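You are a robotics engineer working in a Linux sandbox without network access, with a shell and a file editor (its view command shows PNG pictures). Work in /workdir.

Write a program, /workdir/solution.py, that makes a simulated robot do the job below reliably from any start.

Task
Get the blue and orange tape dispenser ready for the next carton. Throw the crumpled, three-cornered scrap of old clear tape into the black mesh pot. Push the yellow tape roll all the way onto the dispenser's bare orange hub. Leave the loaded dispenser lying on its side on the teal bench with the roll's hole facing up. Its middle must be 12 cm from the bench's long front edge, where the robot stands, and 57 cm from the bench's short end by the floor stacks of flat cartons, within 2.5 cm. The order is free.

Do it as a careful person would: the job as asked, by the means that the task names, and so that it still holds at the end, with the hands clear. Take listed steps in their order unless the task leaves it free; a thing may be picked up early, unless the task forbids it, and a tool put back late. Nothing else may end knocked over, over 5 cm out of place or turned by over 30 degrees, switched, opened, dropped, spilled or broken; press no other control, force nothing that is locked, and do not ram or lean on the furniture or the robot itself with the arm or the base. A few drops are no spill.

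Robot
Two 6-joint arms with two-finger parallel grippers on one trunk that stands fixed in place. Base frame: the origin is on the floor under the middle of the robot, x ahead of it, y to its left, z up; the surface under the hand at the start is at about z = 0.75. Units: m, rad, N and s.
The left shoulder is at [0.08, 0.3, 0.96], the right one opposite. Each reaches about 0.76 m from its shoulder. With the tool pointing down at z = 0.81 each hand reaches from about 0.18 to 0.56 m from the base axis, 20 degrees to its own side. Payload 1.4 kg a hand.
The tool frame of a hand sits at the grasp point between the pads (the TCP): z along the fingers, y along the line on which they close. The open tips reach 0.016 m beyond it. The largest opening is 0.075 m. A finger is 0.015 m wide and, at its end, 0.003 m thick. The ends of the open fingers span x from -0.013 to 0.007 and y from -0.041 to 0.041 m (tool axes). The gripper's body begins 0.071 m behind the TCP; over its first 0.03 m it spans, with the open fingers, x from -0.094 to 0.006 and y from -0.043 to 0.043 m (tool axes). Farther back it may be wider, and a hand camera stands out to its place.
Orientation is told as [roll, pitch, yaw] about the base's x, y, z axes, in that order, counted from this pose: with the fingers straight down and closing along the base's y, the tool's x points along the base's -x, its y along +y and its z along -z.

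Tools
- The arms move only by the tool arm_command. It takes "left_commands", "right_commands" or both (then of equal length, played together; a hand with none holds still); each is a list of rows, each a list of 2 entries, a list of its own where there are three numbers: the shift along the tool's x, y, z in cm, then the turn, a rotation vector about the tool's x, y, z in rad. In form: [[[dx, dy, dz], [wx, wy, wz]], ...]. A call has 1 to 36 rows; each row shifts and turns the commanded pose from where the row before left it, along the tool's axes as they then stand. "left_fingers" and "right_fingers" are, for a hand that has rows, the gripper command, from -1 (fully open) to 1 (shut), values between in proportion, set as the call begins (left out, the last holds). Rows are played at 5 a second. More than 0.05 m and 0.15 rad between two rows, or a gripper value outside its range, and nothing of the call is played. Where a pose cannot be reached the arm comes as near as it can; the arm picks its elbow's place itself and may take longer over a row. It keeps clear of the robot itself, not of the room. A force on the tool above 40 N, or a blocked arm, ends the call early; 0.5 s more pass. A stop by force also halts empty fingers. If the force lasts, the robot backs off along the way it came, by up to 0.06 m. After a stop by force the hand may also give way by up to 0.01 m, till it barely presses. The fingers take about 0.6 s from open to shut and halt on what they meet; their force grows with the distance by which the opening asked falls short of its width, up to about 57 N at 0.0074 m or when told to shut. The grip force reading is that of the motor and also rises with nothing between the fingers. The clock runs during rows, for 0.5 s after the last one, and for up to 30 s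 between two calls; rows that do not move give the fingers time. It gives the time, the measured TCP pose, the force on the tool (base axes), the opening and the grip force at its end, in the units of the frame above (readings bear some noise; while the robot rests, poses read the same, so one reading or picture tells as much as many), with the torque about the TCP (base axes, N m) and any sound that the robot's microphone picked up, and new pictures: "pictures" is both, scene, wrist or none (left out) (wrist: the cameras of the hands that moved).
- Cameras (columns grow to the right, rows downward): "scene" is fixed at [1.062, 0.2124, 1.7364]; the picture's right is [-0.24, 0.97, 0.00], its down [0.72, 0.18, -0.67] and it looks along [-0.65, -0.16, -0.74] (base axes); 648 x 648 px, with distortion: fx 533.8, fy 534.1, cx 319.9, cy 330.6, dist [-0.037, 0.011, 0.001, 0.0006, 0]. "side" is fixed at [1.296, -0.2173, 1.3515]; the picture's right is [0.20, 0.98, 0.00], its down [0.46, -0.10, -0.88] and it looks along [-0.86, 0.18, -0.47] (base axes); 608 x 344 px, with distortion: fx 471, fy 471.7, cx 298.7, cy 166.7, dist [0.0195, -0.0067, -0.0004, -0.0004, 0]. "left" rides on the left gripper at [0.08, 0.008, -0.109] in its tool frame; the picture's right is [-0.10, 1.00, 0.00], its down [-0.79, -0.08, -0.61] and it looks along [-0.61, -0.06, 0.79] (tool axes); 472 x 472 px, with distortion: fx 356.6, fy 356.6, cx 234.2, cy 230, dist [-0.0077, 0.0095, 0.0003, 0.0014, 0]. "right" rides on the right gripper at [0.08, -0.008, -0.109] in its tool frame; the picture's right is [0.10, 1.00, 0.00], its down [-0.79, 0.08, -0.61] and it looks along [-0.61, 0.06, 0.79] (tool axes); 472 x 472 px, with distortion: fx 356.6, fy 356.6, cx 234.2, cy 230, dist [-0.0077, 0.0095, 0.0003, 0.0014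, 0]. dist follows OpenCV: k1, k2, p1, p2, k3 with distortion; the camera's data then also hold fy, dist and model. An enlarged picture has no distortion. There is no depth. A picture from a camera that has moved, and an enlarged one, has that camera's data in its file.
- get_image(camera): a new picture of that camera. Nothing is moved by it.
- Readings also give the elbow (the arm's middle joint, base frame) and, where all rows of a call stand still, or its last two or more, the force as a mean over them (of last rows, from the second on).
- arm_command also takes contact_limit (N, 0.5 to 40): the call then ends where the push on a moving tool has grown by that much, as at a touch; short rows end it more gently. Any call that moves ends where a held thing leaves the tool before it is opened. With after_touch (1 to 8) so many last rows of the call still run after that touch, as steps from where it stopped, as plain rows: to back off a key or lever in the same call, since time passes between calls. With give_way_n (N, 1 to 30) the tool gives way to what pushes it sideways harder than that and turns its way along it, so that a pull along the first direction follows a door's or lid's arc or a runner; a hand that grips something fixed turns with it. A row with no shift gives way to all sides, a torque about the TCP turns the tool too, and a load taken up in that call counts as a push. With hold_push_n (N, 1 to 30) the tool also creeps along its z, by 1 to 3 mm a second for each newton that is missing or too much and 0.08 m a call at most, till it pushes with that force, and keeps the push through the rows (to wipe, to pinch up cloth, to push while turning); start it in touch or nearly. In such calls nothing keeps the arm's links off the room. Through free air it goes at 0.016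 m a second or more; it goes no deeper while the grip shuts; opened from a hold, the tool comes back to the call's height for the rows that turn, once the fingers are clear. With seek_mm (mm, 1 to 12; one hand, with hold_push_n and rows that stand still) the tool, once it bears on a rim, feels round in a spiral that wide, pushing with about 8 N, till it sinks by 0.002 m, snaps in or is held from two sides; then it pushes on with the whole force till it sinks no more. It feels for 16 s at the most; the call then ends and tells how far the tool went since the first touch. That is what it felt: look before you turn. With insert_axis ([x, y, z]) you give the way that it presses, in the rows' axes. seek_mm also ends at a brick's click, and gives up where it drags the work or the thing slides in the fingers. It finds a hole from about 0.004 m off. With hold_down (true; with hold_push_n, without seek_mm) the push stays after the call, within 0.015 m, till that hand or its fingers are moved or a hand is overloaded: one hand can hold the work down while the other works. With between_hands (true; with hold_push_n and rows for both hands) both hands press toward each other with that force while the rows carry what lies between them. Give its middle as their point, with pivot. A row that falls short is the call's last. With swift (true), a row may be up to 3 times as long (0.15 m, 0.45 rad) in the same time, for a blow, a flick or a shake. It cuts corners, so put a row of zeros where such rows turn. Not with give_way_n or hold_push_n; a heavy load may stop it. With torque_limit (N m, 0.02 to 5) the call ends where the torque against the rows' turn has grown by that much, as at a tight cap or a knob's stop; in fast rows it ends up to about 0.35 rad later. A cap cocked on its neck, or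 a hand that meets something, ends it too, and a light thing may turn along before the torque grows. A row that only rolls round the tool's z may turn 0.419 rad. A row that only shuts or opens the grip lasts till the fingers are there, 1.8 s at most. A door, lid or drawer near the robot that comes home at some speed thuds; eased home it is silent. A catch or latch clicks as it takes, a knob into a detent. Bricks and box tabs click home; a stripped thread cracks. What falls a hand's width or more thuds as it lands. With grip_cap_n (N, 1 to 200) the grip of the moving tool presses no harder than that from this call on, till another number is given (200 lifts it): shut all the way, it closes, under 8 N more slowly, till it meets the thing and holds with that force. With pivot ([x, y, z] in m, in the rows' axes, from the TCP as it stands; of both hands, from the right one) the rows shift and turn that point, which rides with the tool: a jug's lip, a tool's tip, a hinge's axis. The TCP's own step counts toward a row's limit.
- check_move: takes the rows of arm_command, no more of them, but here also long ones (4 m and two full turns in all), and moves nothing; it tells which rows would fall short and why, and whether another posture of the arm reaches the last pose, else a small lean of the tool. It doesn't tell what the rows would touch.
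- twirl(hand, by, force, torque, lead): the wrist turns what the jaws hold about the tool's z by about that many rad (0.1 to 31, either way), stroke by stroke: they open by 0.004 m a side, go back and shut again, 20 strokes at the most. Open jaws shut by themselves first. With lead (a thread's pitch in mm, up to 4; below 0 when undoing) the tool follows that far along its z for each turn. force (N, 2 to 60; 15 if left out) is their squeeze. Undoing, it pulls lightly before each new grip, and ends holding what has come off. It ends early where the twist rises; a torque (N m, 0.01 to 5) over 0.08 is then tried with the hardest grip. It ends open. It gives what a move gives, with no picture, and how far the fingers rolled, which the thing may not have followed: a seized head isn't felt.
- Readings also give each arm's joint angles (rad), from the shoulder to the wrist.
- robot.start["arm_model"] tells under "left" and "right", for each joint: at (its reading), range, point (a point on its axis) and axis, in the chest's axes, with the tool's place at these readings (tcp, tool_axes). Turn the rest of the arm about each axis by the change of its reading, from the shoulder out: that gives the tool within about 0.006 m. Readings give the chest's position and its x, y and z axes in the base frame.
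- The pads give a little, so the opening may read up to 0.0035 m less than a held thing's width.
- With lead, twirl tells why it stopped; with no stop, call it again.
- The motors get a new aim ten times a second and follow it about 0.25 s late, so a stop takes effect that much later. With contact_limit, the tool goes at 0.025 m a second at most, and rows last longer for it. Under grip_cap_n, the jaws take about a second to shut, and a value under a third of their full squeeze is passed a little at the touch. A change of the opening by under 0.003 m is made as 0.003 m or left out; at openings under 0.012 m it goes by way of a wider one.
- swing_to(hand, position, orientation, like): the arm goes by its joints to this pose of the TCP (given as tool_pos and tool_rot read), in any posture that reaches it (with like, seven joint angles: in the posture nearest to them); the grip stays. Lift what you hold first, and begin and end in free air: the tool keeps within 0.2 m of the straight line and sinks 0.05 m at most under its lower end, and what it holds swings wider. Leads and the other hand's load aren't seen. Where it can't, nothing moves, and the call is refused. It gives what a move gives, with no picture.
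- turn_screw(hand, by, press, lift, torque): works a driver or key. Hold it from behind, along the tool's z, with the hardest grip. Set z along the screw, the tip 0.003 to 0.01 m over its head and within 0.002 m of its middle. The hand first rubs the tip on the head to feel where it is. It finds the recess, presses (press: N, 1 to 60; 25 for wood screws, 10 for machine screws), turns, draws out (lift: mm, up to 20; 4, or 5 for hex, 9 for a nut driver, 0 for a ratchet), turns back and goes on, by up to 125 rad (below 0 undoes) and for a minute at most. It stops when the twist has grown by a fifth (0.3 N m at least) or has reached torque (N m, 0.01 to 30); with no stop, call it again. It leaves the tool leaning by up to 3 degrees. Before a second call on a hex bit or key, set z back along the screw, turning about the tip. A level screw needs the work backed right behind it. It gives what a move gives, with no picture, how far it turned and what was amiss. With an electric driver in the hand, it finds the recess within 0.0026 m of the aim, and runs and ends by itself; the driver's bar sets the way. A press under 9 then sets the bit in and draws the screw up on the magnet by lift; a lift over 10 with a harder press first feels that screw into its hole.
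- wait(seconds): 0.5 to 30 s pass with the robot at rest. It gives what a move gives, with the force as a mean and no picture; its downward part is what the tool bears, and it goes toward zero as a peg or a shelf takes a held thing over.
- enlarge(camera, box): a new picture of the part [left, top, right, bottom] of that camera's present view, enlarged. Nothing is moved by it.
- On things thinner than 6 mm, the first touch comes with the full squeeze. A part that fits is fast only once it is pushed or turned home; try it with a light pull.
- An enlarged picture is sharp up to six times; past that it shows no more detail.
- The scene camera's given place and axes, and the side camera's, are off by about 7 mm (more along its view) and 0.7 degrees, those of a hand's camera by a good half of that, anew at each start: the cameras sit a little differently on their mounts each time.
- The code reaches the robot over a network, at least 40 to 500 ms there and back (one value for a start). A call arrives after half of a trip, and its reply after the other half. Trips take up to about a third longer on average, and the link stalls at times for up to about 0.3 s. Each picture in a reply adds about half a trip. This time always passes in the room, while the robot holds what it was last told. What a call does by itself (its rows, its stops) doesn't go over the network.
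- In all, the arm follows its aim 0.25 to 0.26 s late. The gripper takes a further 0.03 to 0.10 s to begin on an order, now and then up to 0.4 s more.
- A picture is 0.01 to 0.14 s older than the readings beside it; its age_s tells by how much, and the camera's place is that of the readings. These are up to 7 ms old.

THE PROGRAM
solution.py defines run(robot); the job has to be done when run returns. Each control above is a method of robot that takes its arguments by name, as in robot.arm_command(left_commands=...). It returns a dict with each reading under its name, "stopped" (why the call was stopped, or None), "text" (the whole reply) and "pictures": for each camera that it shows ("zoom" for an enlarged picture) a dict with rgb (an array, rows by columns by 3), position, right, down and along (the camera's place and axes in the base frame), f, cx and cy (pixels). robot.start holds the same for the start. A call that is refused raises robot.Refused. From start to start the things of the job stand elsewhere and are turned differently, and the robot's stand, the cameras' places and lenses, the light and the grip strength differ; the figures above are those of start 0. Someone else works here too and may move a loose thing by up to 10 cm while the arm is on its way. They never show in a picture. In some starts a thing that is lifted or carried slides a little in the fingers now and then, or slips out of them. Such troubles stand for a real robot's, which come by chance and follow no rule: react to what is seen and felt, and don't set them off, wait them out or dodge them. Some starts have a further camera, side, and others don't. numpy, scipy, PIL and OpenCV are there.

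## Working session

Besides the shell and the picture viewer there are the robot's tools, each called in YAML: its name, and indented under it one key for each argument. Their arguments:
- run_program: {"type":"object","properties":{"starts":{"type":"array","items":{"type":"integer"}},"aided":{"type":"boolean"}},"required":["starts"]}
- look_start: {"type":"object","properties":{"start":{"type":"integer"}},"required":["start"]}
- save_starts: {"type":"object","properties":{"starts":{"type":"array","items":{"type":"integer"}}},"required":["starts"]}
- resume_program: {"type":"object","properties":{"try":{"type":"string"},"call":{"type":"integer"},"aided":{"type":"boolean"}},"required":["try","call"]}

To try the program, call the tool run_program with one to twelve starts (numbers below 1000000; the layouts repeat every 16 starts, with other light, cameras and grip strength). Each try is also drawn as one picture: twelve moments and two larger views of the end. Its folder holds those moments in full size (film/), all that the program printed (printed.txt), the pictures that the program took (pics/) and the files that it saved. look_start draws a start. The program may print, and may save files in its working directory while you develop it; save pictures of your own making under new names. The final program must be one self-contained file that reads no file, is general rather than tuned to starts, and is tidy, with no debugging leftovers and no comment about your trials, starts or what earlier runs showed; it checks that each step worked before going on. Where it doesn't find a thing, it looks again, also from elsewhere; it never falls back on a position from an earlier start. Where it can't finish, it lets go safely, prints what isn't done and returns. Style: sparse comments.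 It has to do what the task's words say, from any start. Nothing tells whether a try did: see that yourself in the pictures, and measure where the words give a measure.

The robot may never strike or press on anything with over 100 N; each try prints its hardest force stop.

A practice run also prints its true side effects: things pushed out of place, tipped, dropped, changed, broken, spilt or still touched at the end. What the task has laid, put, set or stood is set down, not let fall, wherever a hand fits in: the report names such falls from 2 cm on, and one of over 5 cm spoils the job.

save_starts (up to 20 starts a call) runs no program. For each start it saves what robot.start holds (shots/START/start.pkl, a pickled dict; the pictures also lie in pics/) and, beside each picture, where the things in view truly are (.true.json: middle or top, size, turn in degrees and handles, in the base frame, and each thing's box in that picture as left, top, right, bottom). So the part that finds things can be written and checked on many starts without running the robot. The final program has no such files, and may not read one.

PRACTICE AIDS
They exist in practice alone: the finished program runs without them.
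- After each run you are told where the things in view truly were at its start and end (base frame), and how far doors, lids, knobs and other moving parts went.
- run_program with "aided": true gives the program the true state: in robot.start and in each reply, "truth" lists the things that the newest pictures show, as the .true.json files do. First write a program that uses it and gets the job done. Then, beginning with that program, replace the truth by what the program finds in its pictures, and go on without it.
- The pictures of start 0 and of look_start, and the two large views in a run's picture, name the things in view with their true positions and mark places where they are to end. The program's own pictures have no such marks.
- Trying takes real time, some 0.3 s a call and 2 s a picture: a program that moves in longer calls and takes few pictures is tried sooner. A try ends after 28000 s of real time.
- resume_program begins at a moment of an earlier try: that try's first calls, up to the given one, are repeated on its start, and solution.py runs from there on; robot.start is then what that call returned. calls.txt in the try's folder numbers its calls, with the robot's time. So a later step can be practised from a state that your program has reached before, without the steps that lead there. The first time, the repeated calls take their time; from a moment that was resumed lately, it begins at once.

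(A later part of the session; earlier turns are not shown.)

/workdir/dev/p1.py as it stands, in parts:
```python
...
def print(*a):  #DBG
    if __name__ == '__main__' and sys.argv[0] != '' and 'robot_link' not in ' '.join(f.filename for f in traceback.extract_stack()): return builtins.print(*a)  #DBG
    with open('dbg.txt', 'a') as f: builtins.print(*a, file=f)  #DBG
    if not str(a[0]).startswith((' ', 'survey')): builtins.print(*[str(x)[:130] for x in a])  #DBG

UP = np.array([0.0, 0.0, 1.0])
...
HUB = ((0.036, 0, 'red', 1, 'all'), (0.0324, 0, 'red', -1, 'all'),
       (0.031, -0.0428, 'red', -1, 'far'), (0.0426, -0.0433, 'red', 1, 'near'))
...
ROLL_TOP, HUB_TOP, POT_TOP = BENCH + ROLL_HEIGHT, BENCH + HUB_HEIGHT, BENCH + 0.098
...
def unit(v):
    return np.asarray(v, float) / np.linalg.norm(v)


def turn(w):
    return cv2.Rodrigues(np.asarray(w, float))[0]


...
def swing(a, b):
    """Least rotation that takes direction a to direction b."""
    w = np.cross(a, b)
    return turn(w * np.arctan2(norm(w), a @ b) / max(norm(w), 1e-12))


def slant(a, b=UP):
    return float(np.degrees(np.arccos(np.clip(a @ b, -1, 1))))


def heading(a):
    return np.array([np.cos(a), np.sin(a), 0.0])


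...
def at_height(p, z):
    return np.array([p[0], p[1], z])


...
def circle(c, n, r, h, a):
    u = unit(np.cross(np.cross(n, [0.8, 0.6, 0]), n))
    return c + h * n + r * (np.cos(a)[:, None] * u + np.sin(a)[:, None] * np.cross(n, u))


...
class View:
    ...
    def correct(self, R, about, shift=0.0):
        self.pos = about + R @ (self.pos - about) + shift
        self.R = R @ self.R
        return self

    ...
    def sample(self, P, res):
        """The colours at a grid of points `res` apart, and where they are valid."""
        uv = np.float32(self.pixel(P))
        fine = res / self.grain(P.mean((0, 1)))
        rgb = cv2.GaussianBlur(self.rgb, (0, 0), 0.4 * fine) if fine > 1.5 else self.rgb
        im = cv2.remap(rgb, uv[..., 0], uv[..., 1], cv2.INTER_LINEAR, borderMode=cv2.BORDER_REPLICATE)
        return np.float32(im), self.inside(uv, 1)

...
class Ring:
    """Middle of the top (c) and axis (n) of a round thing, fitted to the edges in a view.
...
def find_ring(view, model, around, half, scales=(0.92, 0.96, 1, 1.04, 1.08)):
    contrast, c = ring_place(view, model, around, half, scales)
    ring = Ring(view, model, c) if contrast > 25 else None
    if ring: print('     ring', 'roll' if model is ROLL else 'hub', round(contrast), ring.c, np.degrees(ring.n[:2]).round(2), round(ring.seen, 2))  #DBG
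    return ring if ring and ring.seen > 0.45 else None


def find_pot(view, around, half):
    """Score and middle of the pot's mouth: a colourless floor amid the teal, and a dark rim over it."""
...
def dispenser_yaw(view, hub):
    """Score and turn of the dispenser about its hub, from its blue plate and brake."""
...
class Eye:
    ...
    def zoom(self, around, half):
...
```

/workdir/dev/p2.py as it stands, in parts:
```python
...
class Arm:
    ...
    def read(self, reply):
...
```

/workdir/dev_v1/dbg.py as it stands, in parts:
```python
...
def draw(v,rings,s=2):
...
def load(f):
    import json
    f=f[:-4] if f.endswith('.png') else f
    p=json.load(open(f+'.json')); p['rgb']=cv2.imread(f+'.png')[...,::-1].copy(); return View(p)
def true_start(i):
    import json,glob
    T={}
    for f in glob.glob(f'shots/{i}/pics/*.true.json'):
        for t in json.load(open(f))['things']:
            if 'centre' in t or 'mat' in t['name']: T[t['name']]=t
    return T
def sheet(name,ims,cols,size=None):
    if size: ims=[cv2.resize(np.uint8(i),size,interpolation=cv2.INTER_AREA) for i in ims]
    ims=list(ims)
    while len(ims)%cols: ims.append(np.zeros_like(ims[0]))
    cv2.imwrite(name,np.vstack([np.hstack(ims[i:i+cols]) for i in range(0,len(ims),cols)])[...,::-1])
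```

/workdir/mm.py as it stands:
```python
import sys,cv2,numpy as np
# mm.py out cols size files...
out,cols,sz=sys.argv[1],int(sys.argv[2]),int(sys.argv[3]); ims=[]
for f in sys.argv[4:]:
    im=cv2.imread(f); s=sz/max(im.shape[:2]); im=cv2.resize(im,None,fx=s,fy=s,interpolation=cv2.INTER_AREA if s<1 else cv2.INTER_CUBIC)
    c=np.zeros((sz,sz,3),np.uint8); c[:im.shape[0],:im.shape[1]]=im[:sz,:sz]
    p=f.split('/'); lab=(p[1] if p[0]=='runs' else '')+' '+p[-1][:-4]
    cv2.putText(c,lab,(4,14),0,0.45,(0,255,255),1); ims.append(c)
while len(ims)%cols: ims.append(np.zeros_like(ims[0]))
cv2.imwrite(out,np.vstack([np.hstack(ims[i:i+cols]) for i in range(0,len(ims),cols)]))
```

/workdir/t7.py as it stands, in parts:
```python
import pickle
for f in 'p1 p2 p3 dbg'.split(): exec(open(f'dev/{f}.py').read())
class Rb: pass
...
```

View /workdir/runs/014_start101/film.png

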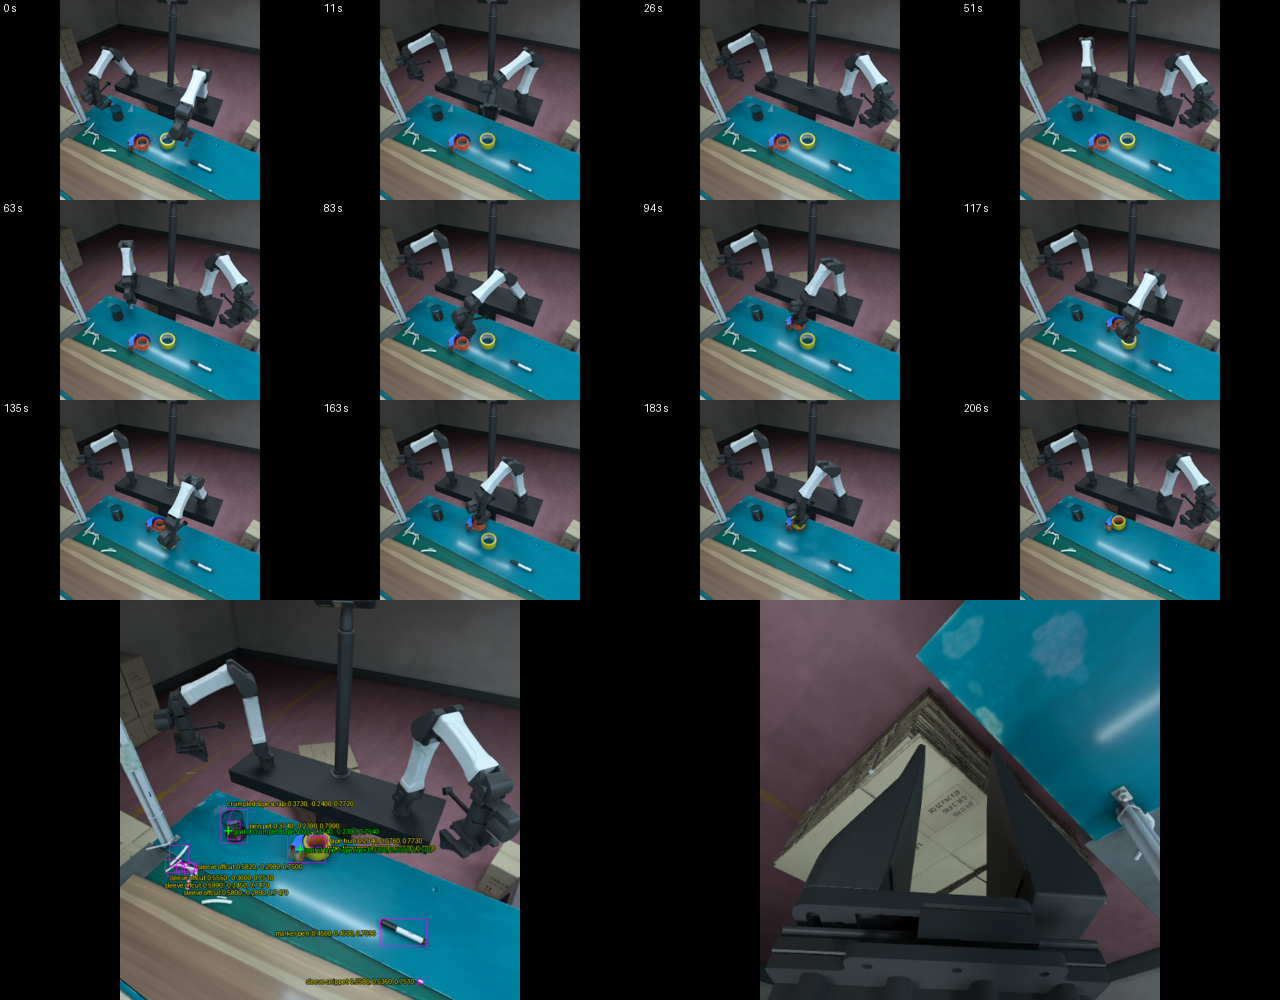

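```bash
cd /workdir && sed -n 60,110p runs/014_start101/calls.txt | cut -c1-110; ls runs/014_start101/pics | grep png | tail -36 | tr '\n' ' '
```

```text
60 127.0 s arm_command
61 129.8 s arm_command
62 131.4 s arm_command
63 133.2 s arm_command
64 135.1 s arm_command
65 137.1 s arm_command
66 139.7 s arm_command
67 141.4 s arm_command
68 145.4 s arm_command
69 147.3 s arm_command
70 148.1 s arm_command
71 151.0 s arm_command
72 153.2 s arm_command
73 154.8 s arm_command
74 158.1 s arm_command
75 158.2 s enlarge
76 158.8 s enlarge
77 162.9 s arm_command
78 165.8 s arm_command
79 167.4 s arm_command
80 169.2 s arm_command
81 170.8 s arm_command
82 172.7 s arm_command
83 175.3 s arm_command
84 177.1 s arm_command
85 181.2 s arm_command
86 182.9 s arm_command
87 184.9 s arm_command
88 186.3 s arm_command
89 190.8 s arm_command
90 192.6 s arm_command
91 194.1 s arm_command
92 195.9 s arm_command
93 197.7 s arm_command
94 199.5 s arm_command
95 204.9 s arm_command
96 205.0 s enlarge
97 205.6 s enlarge
051_left.png 053_left.png 055_left.png 056_left.png 063_zoom.png 064_zoom.png 065_left.png 066_left.png 068_left.png 070_left.png 071_left.png 075_zoom.png 076_zoom.png 077_left.png 079_left.png 080_left.png 082_left.png 084_left.png 085_left.png 086_left.png 087_left.png 090_left.png 096_zoom.png 097_zoom.png 098_left.png 100_left.png 101_left.png 103_left.png 104_left.png 106_left.png 107_left.png 108_left.png 113_left.png 119_left.png 122_zoom.png 123_zoom.png 
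```

```bash
cd /workdir && P=runs/014_start101/pics; python mm.py v/a.png 4 400 $P/077_left.png $P/085_left.png $P/086_left.png $P/087_left.png $P/090_left.png $P/106_left.png $P/107_left.png $P/108_left.png  $P/113_left.png $P/119_left.png $P/098_left.png $P/084_left.png
```

```text
(no output)
```

View /workdir/v/a.png

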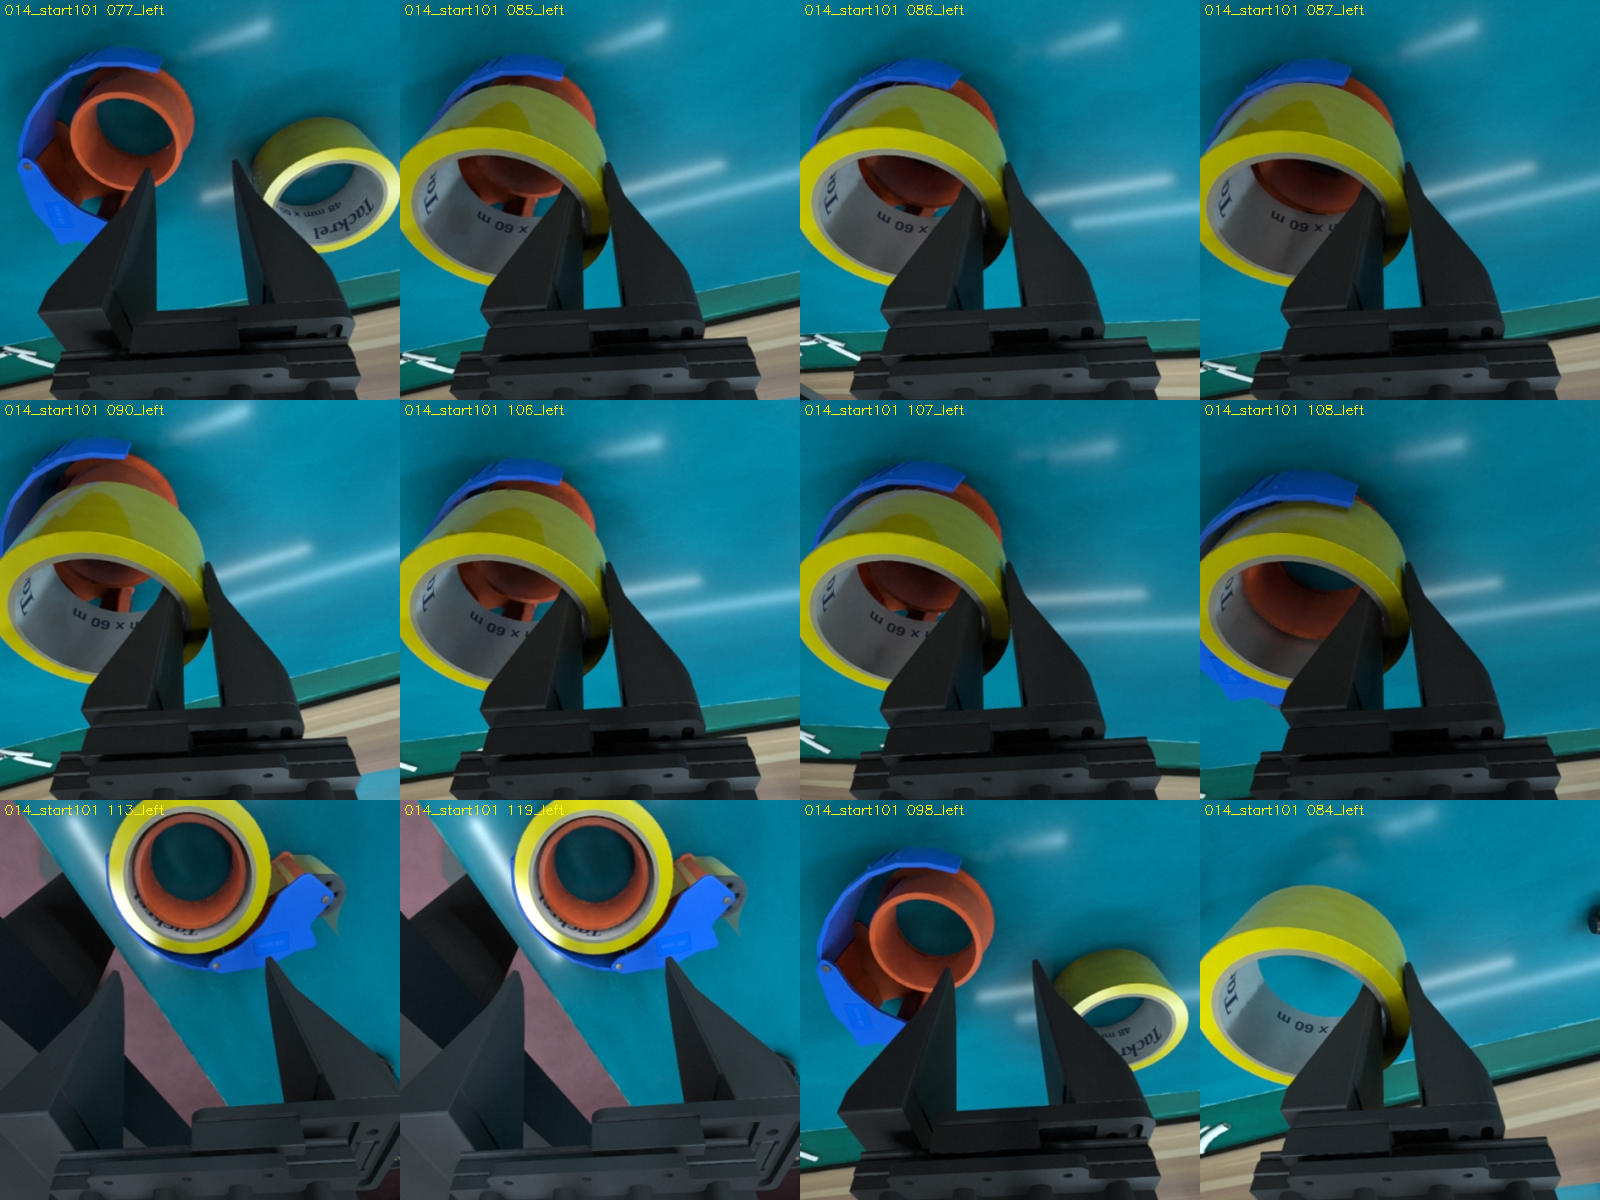

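```bash
cd /workdir && python - <<'E'
import json,glob
for f in glob.glob('shots/5/pics/*scene.true.json'):
    for t in json.load(open(f))['things']:
        if 'tape' in t['name'] or 'pot' in t['name']: print({k:v for k,v in t.items() if k!='box'})
E
P=runs/014_start101/pics; python mm.py v/a.png 3 520 $P/009_left.png $P/011_left.png $P/012_left.png $P/013_left.png $P/015_left.png $P/016_left.png  $P/051_left.png $P/053_left.png $P/055_left.png; ls $P | grep png | head -30 | tr '\n' ' '
```

```text
{'name': 'crumpled tape scrap', 'centre': [0.243, -0.209, 0.755], 'size': [0.039, 0.082, 0.011], 'yaw': -67.0, 'tilt': 0, 'foot_top_z': [0.75, 0.761]}
{'name': 'pen pot', 'top': [0.374, -0.239, 0.754], 'size': [0.055, 0.055], 'yaw': 117.0}
{'name': 'tape hub', 'centre': [0.491, 0.065, 0.773], 'moves': 'turns', 'axis': [0.0, 0.0, 1.0], 'pivot': [0.491, 0.065, 0.78], 'now': -0.0, 'shut_open': [0.0, 360.0]}
{'name': 'tape dispenser', 'centre': [0.503, 0.041, 0.78], 'size': [0.14, 0.09, 0.059], 'yaw': 120.0, 'tilt': 0, 'foot_top_z': [0.75, 0.809]}
{'name': 'pen pot', 'centre': [0.374, -0.239, 0.799], 'size': [0.08, 0.08, 0.098], 'yaw': 117.0, 'tilt': 0, 'foot_top_z': [0.75, 0.848]}
{'name': 'new tape roll', 'centre': [0.4, 0.2, 0.774], 'size': [0.099, 0.099, 0.048], 'yaw': -90.0, 'tilt': 0, 'foot_top_z': [0.75, 0.798]}
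{'name': 'tape brake', 'centre': [0.452, 0.041, 0.78], 'moves': 'turns', 'axis': [0.0, 0.0, -1.0], 'pivot': [0.478, 0.007, 0.78], 'now': -0.0, 'shut_open': [0.0, 7.0]}
000_left.png 000_right.png 000_scene.png 000_side.png 004_scene.png 005_side.png 006_zoom.png 007_zoom.png 008_zoom.png 009_zoom.png 010_left.png 012_left.png 013_left.png 014_left.png 016_left.png 017_left.png 020_right.png 021_right.png 023_right.png 024_right.png 025_right.png 028_zoom.png 029_zoom.png 030_right.png 032_right.png 039_right.png 042_right.png 047_zoom.png 048_zoom.png 049_left.png [ WARN:0@0.007] global loadsave.cpp:275 findDecoder imread_('runs/014_start101/pics/009_left.png'): can't open/read file: check file path/integrity
Traceback (most recent call last):
  File "/workdir/mm.py", line 5, in <module>
    im=cv2.imread(f); s=sz/max(im.shape[:2]); im=cv2.resize(im,None,fx=s,fy=s,interpolation=cv2.INTER_AREA if s<1 else cv2.INTER_CUBIC)
                               ^^^^^^^^
AttributeError: 'NoneType' object has no attribute 'shape'
```

```bash
cd /workdir && cat > t5.py <<'E'
for f in 'p1 p2 p3 dbg'.split(): exec(open(f'dev/{f}.py').read())
import glob
out=[]
for f in ['013_left','014_left','016_left','017_left','023_right','024_right','049_left','077_left']:
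    v=load('runs/014_start101/pics/'+f)
    c0=np.array([0.491,0.065,HUB_TOP]) if int(f[:3])<60 else np.array([0.303,0.092,HUB_TOP])
    g=find_ring(v,HUB,c0,0.1,np.arange(0.88,1.13,0.04))
    if not g: continue
    v.correct(swing(g.n,UP),g.c)
    s,yaw=dispenser_yaw(v,g.c)
    res=0.0003; x=np.arange(-0.075,0.075,res)
    P=np.stack(np.broadcast_arrays(x[None,:],-x[:,None],0.008),-1)@turn(np.radians(120)*UP).T+g.c
    im,_=v.sample(P,res); im=np.uint8(im).copy()
    for r in (0.036,0.0495,0.052): cv2.circle(im,(250,250),int(round(r/res)),(255,255,255) if r!=0.0495 else (255,255,0),1)
    cam=turn(-np.radians(120)*UP)@(v.pos-g.c)
    cv2.putText(im,f+str((cam*1000).round()),(5,15),0,0.5,(255,255,0),1)
    out.append(im)
sheet('v/a.png',out,4,(400,400))
E
python t5.py
```

```text
     ring hub 100 [0.4924 0.0497 0.7858] [0.89 2.34] 0.8
     ring hub 139 [0.4944 0.0628 0.7862] [2.01 0.49] 0.98
     ring hub 149 [0.49   0.0604 0.7881] [2.31 1.06] 0.9
     ring hub 120 [0.4874 0.0584 0.79  ] [2.24 0.91] 0.96
     ring hub 108 [0.4925 0.0759 0.8032] [-1.67 -3.62] 0.99
     ring hub 124 [0.4982 0.0877 0.8035] [-2.21 -4.61] 1.0
     ring hub 135 [0.4909 0.059  0.7892] [2.08 0.91] 0.97
     ring hub 103 [0.3045 0.0838 0.7903] [2.37 0.57] 0.89
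```

View /workdir/v/a.png

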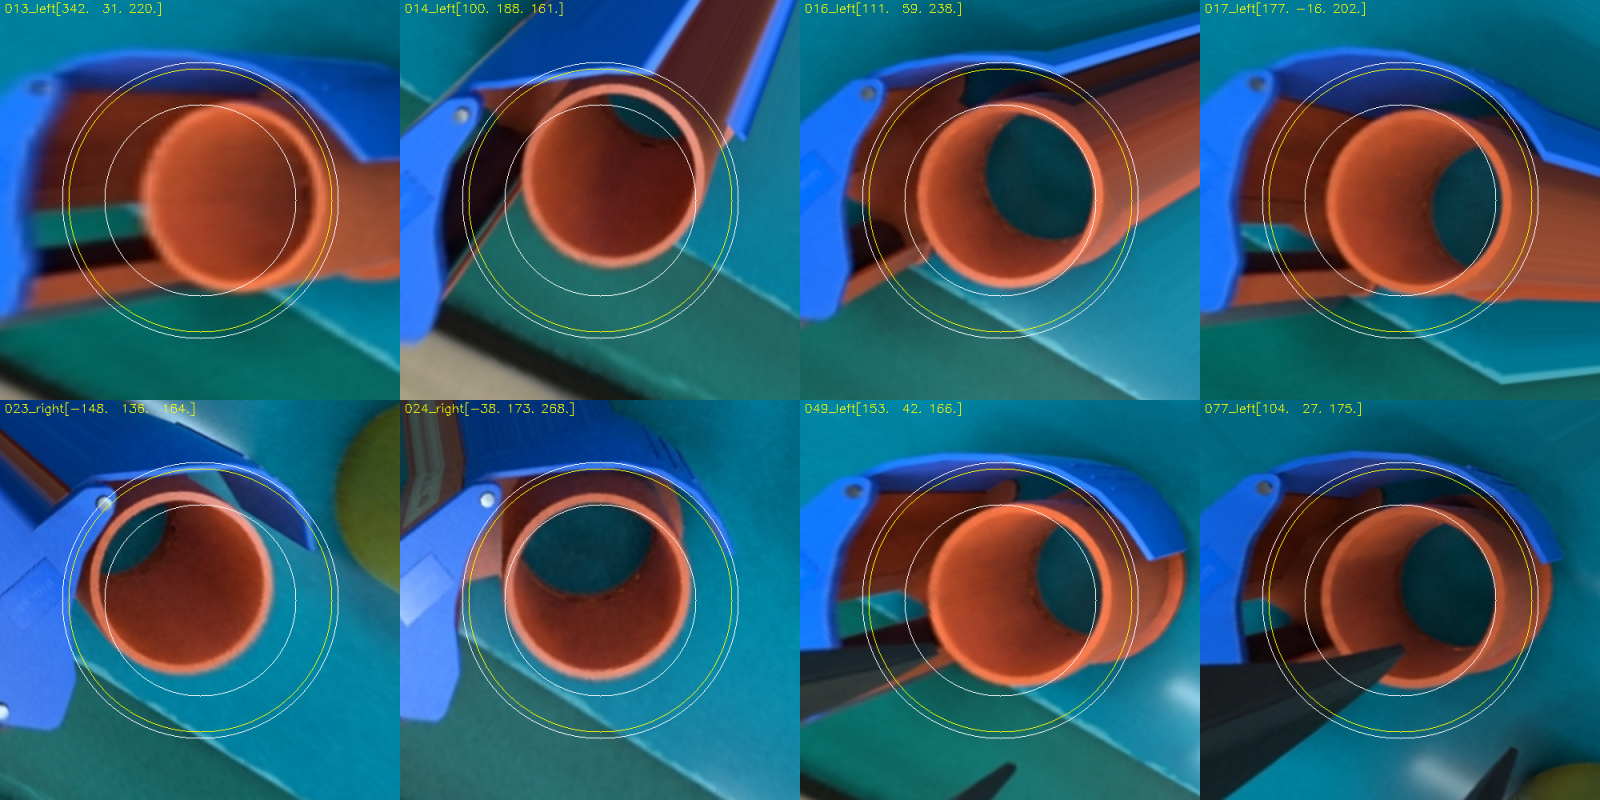

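```bash
cd /workdir && cat > t5.py <<'E'
for f in 'p1 p2 p3 dbg'.split(): exec(open(f'dev/{f}.py').read())
import glob
out=[]
for f in ['013_left','014_left','016_left','023_right','024_right','049_left']:
    v=load('runs/014_start101/pics/'+f)
    c0=np.array([0.491,0.065,HUB_TOP]) if int(f[:3])<60 else np.array([0.303,0.092,HUB_TOP])
    g=find_ring(v,HUB,c0,0.1,np.arange(0.88,1.13,0.04))
    v.correct(swing(g.n,UP),g.c)
    res=0.0003; x=np.arange(-0.08,0.08,res)
    d=unit(g.c-v.pos); r=unit(np.cross(d,UP)); u=np.cross(d,r)
    P=g.c+x[None,:,None]*r+x[:,None,None]*u+0.01*UP*0
    im,_=v.sample(P,res); im=np.uint8(im).copy()
    def pix(Q):
        Q=v.pos+(Q-v.pos)*(((g.c-v.pos)@d)/((Q-v.pos)@d))[:,None]
        return np.c_[(Q-g.c)@r,(Q-g.c)@u]/res+len(x)/2
    for h,col in ((0,(255,255,255)),(0.014,(255,255,0))):
        for a,p in zip(range(10,131,10),pix(g.c+h*UP+0.052*np.array([heading(np.radians(120+a)) for a in range(10,131,10)]))): cv2.circle(im,tuple(p.round().astype(int).tolist()),2 if a%30 else 3,col,-1)
    cv2.putText(im,f,(5,15),0,0.5,(255,255,0),1)
    out.append(im)
sheet('v/a.png',out,3)
E
python t5.py
```

```text
     ring hub 100 [0.4924 0.0497 0.7858] [0.89 2.34] 0.8
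     ring hub 139 [0.4944 0.0628 0.7862] [2.01 0.49] 0.98
     ring hub 149 [0.49   0.0604 0.7881] [2.31 1.06] 0.9
     ring hub 108 [0.4925 0.0759 0.8032] [-1.67 -3.62] 0.99
     ring hub 124 [0.4982 0.0877 0.8035] [-2.21 -4.61] 1.0
     ring hub 135 [0.4909 0.059  0.7892] [2.08 0.91] 0.97
```

View /workdir/v/a.png

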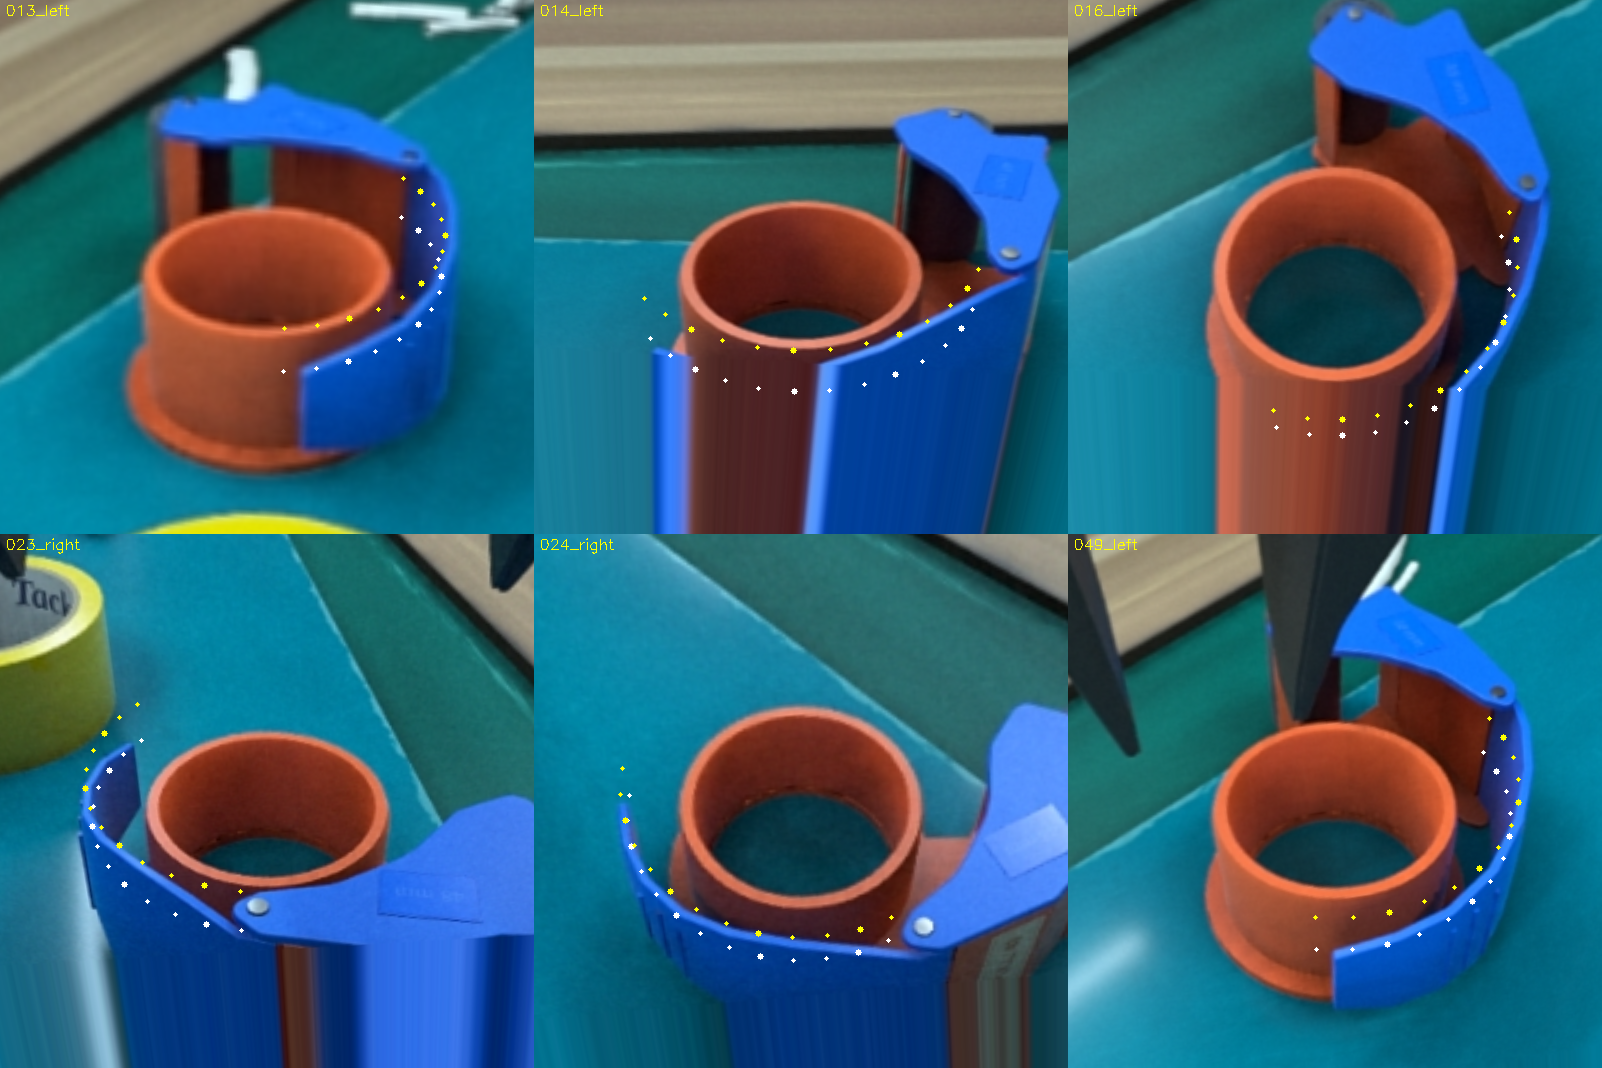

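```bash
cd /workdir && cat > t6.py <<'E'
for f in 'p1 p2 p3 dbg'.split(): exec(open(f'dev/{f}.py').read())
import glob,re
print=builtins.print
POT=((0.04,0,'light',-1,'all'),(0.0365,0,'light',1,'all'))
out=[]
for s,f in ((100,'038'),(101,'039'),(102,'040'),(107,'039')):
    v=load(f'runs/014_start{s}/pics/{f}_right')
    pot=at_height(true_start(s%16)['pen pot']['centre'],POT_TOP)
    sc,c=find_pot(v,pot,0.17)
    for ro,ri in ((0.04,0.0365),(0.04,0.0375),(0.04,0.038)):
        POT=((ro,0,'light',-1,'all'),(ri,0,'light',1,'all'))
        g=Ring(v,POT,c,slack=0.008)
        print(s,round(sc,2),c-pot,ri,g.c-pot,round(g.seen,2),round(slant(g.n),1))
    out.append(draw(v,[(POT,g)],1))
for s in (101,102):
    pot=at_height(true_start(s%16)['pen pot']['centre'],POT_TOP)
    fs=sorted(glob.glob(f'runs/014_start{s}/pics/*zoom.png'))
    for f in fs[2:4]+fs[6:8]:
        v=load(f); sc,c=find_pot(v,pot,0.05)
        middle=at_height(c,0.8); d=unit(middle-v.pos); r=unit(np.cross(d,UP)); u=np.cross(d,r); x=np.arange(-0.075,0.075,0.15/472)[:472]
        im,_=v.sample(middle+x[None,:,None]*r+x[:,None,None]*u,0.0003); out.append(np.uint8(im))
sheet('v/a.png',out,4,(380,380))
E
python t6.py
```

```text
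100 0.19 [0.022 0.016 0.   ] 0.0365 [0.0116 0.016  0.0032] 0.44 5.5
100 0.19 [0.022 0.016 0.   ] 0.0375 [0.015  0.0147 0.0003] 0.42 6.0
100 0.19 [0.022 0.016 0.   ] 0.038 [0.0121 0.0159 0.0006] 0.34 8.1
101 0.39 [-0.004  0.004  0.   ] 0.0365 [-0.0079  0.0049 -0.0052] 0.5 13.1
101 0.39 [-0.004  0.004  0.   ] 0.0375 [-0.0081  0.0026 -0.0087] 0.51 31.3
101 0.39 [-0.004  0.004  0.   ] 0.038 [-0.0075  0.0025 -0.0098] 0.4 32.6
102 0.36 [ 0.006 -0.002  0.   ] 0.0365 [ 0.0023 -0.0013 -0.0008] 0.42 4.1
102 0.36 [ 0.006 -0.002  0.   ] 0.0375 [ 0.     -0.0016  0.003 ] 0.44 3.2
102 0.36 [ 0.006 -0.002  0.   ] 0.038 [ 0.002  -0.0015  0.0014] 0.4 6.6
107 0.18 [0.008 0.    0.   ] 0.0365 [ 0.0023 -0.0001 -0.0023] 0.4 6.8
107 0.18 [0.008 0.    0.   ] 0.0375 [ 0.0026 -0.0018 -0.0032] 0.3 10.4
107 0.18 [0.008 0.    0.   ] 0.038 [ 0.0038 -0.0017 -0.0041] 0.29 8.2
```

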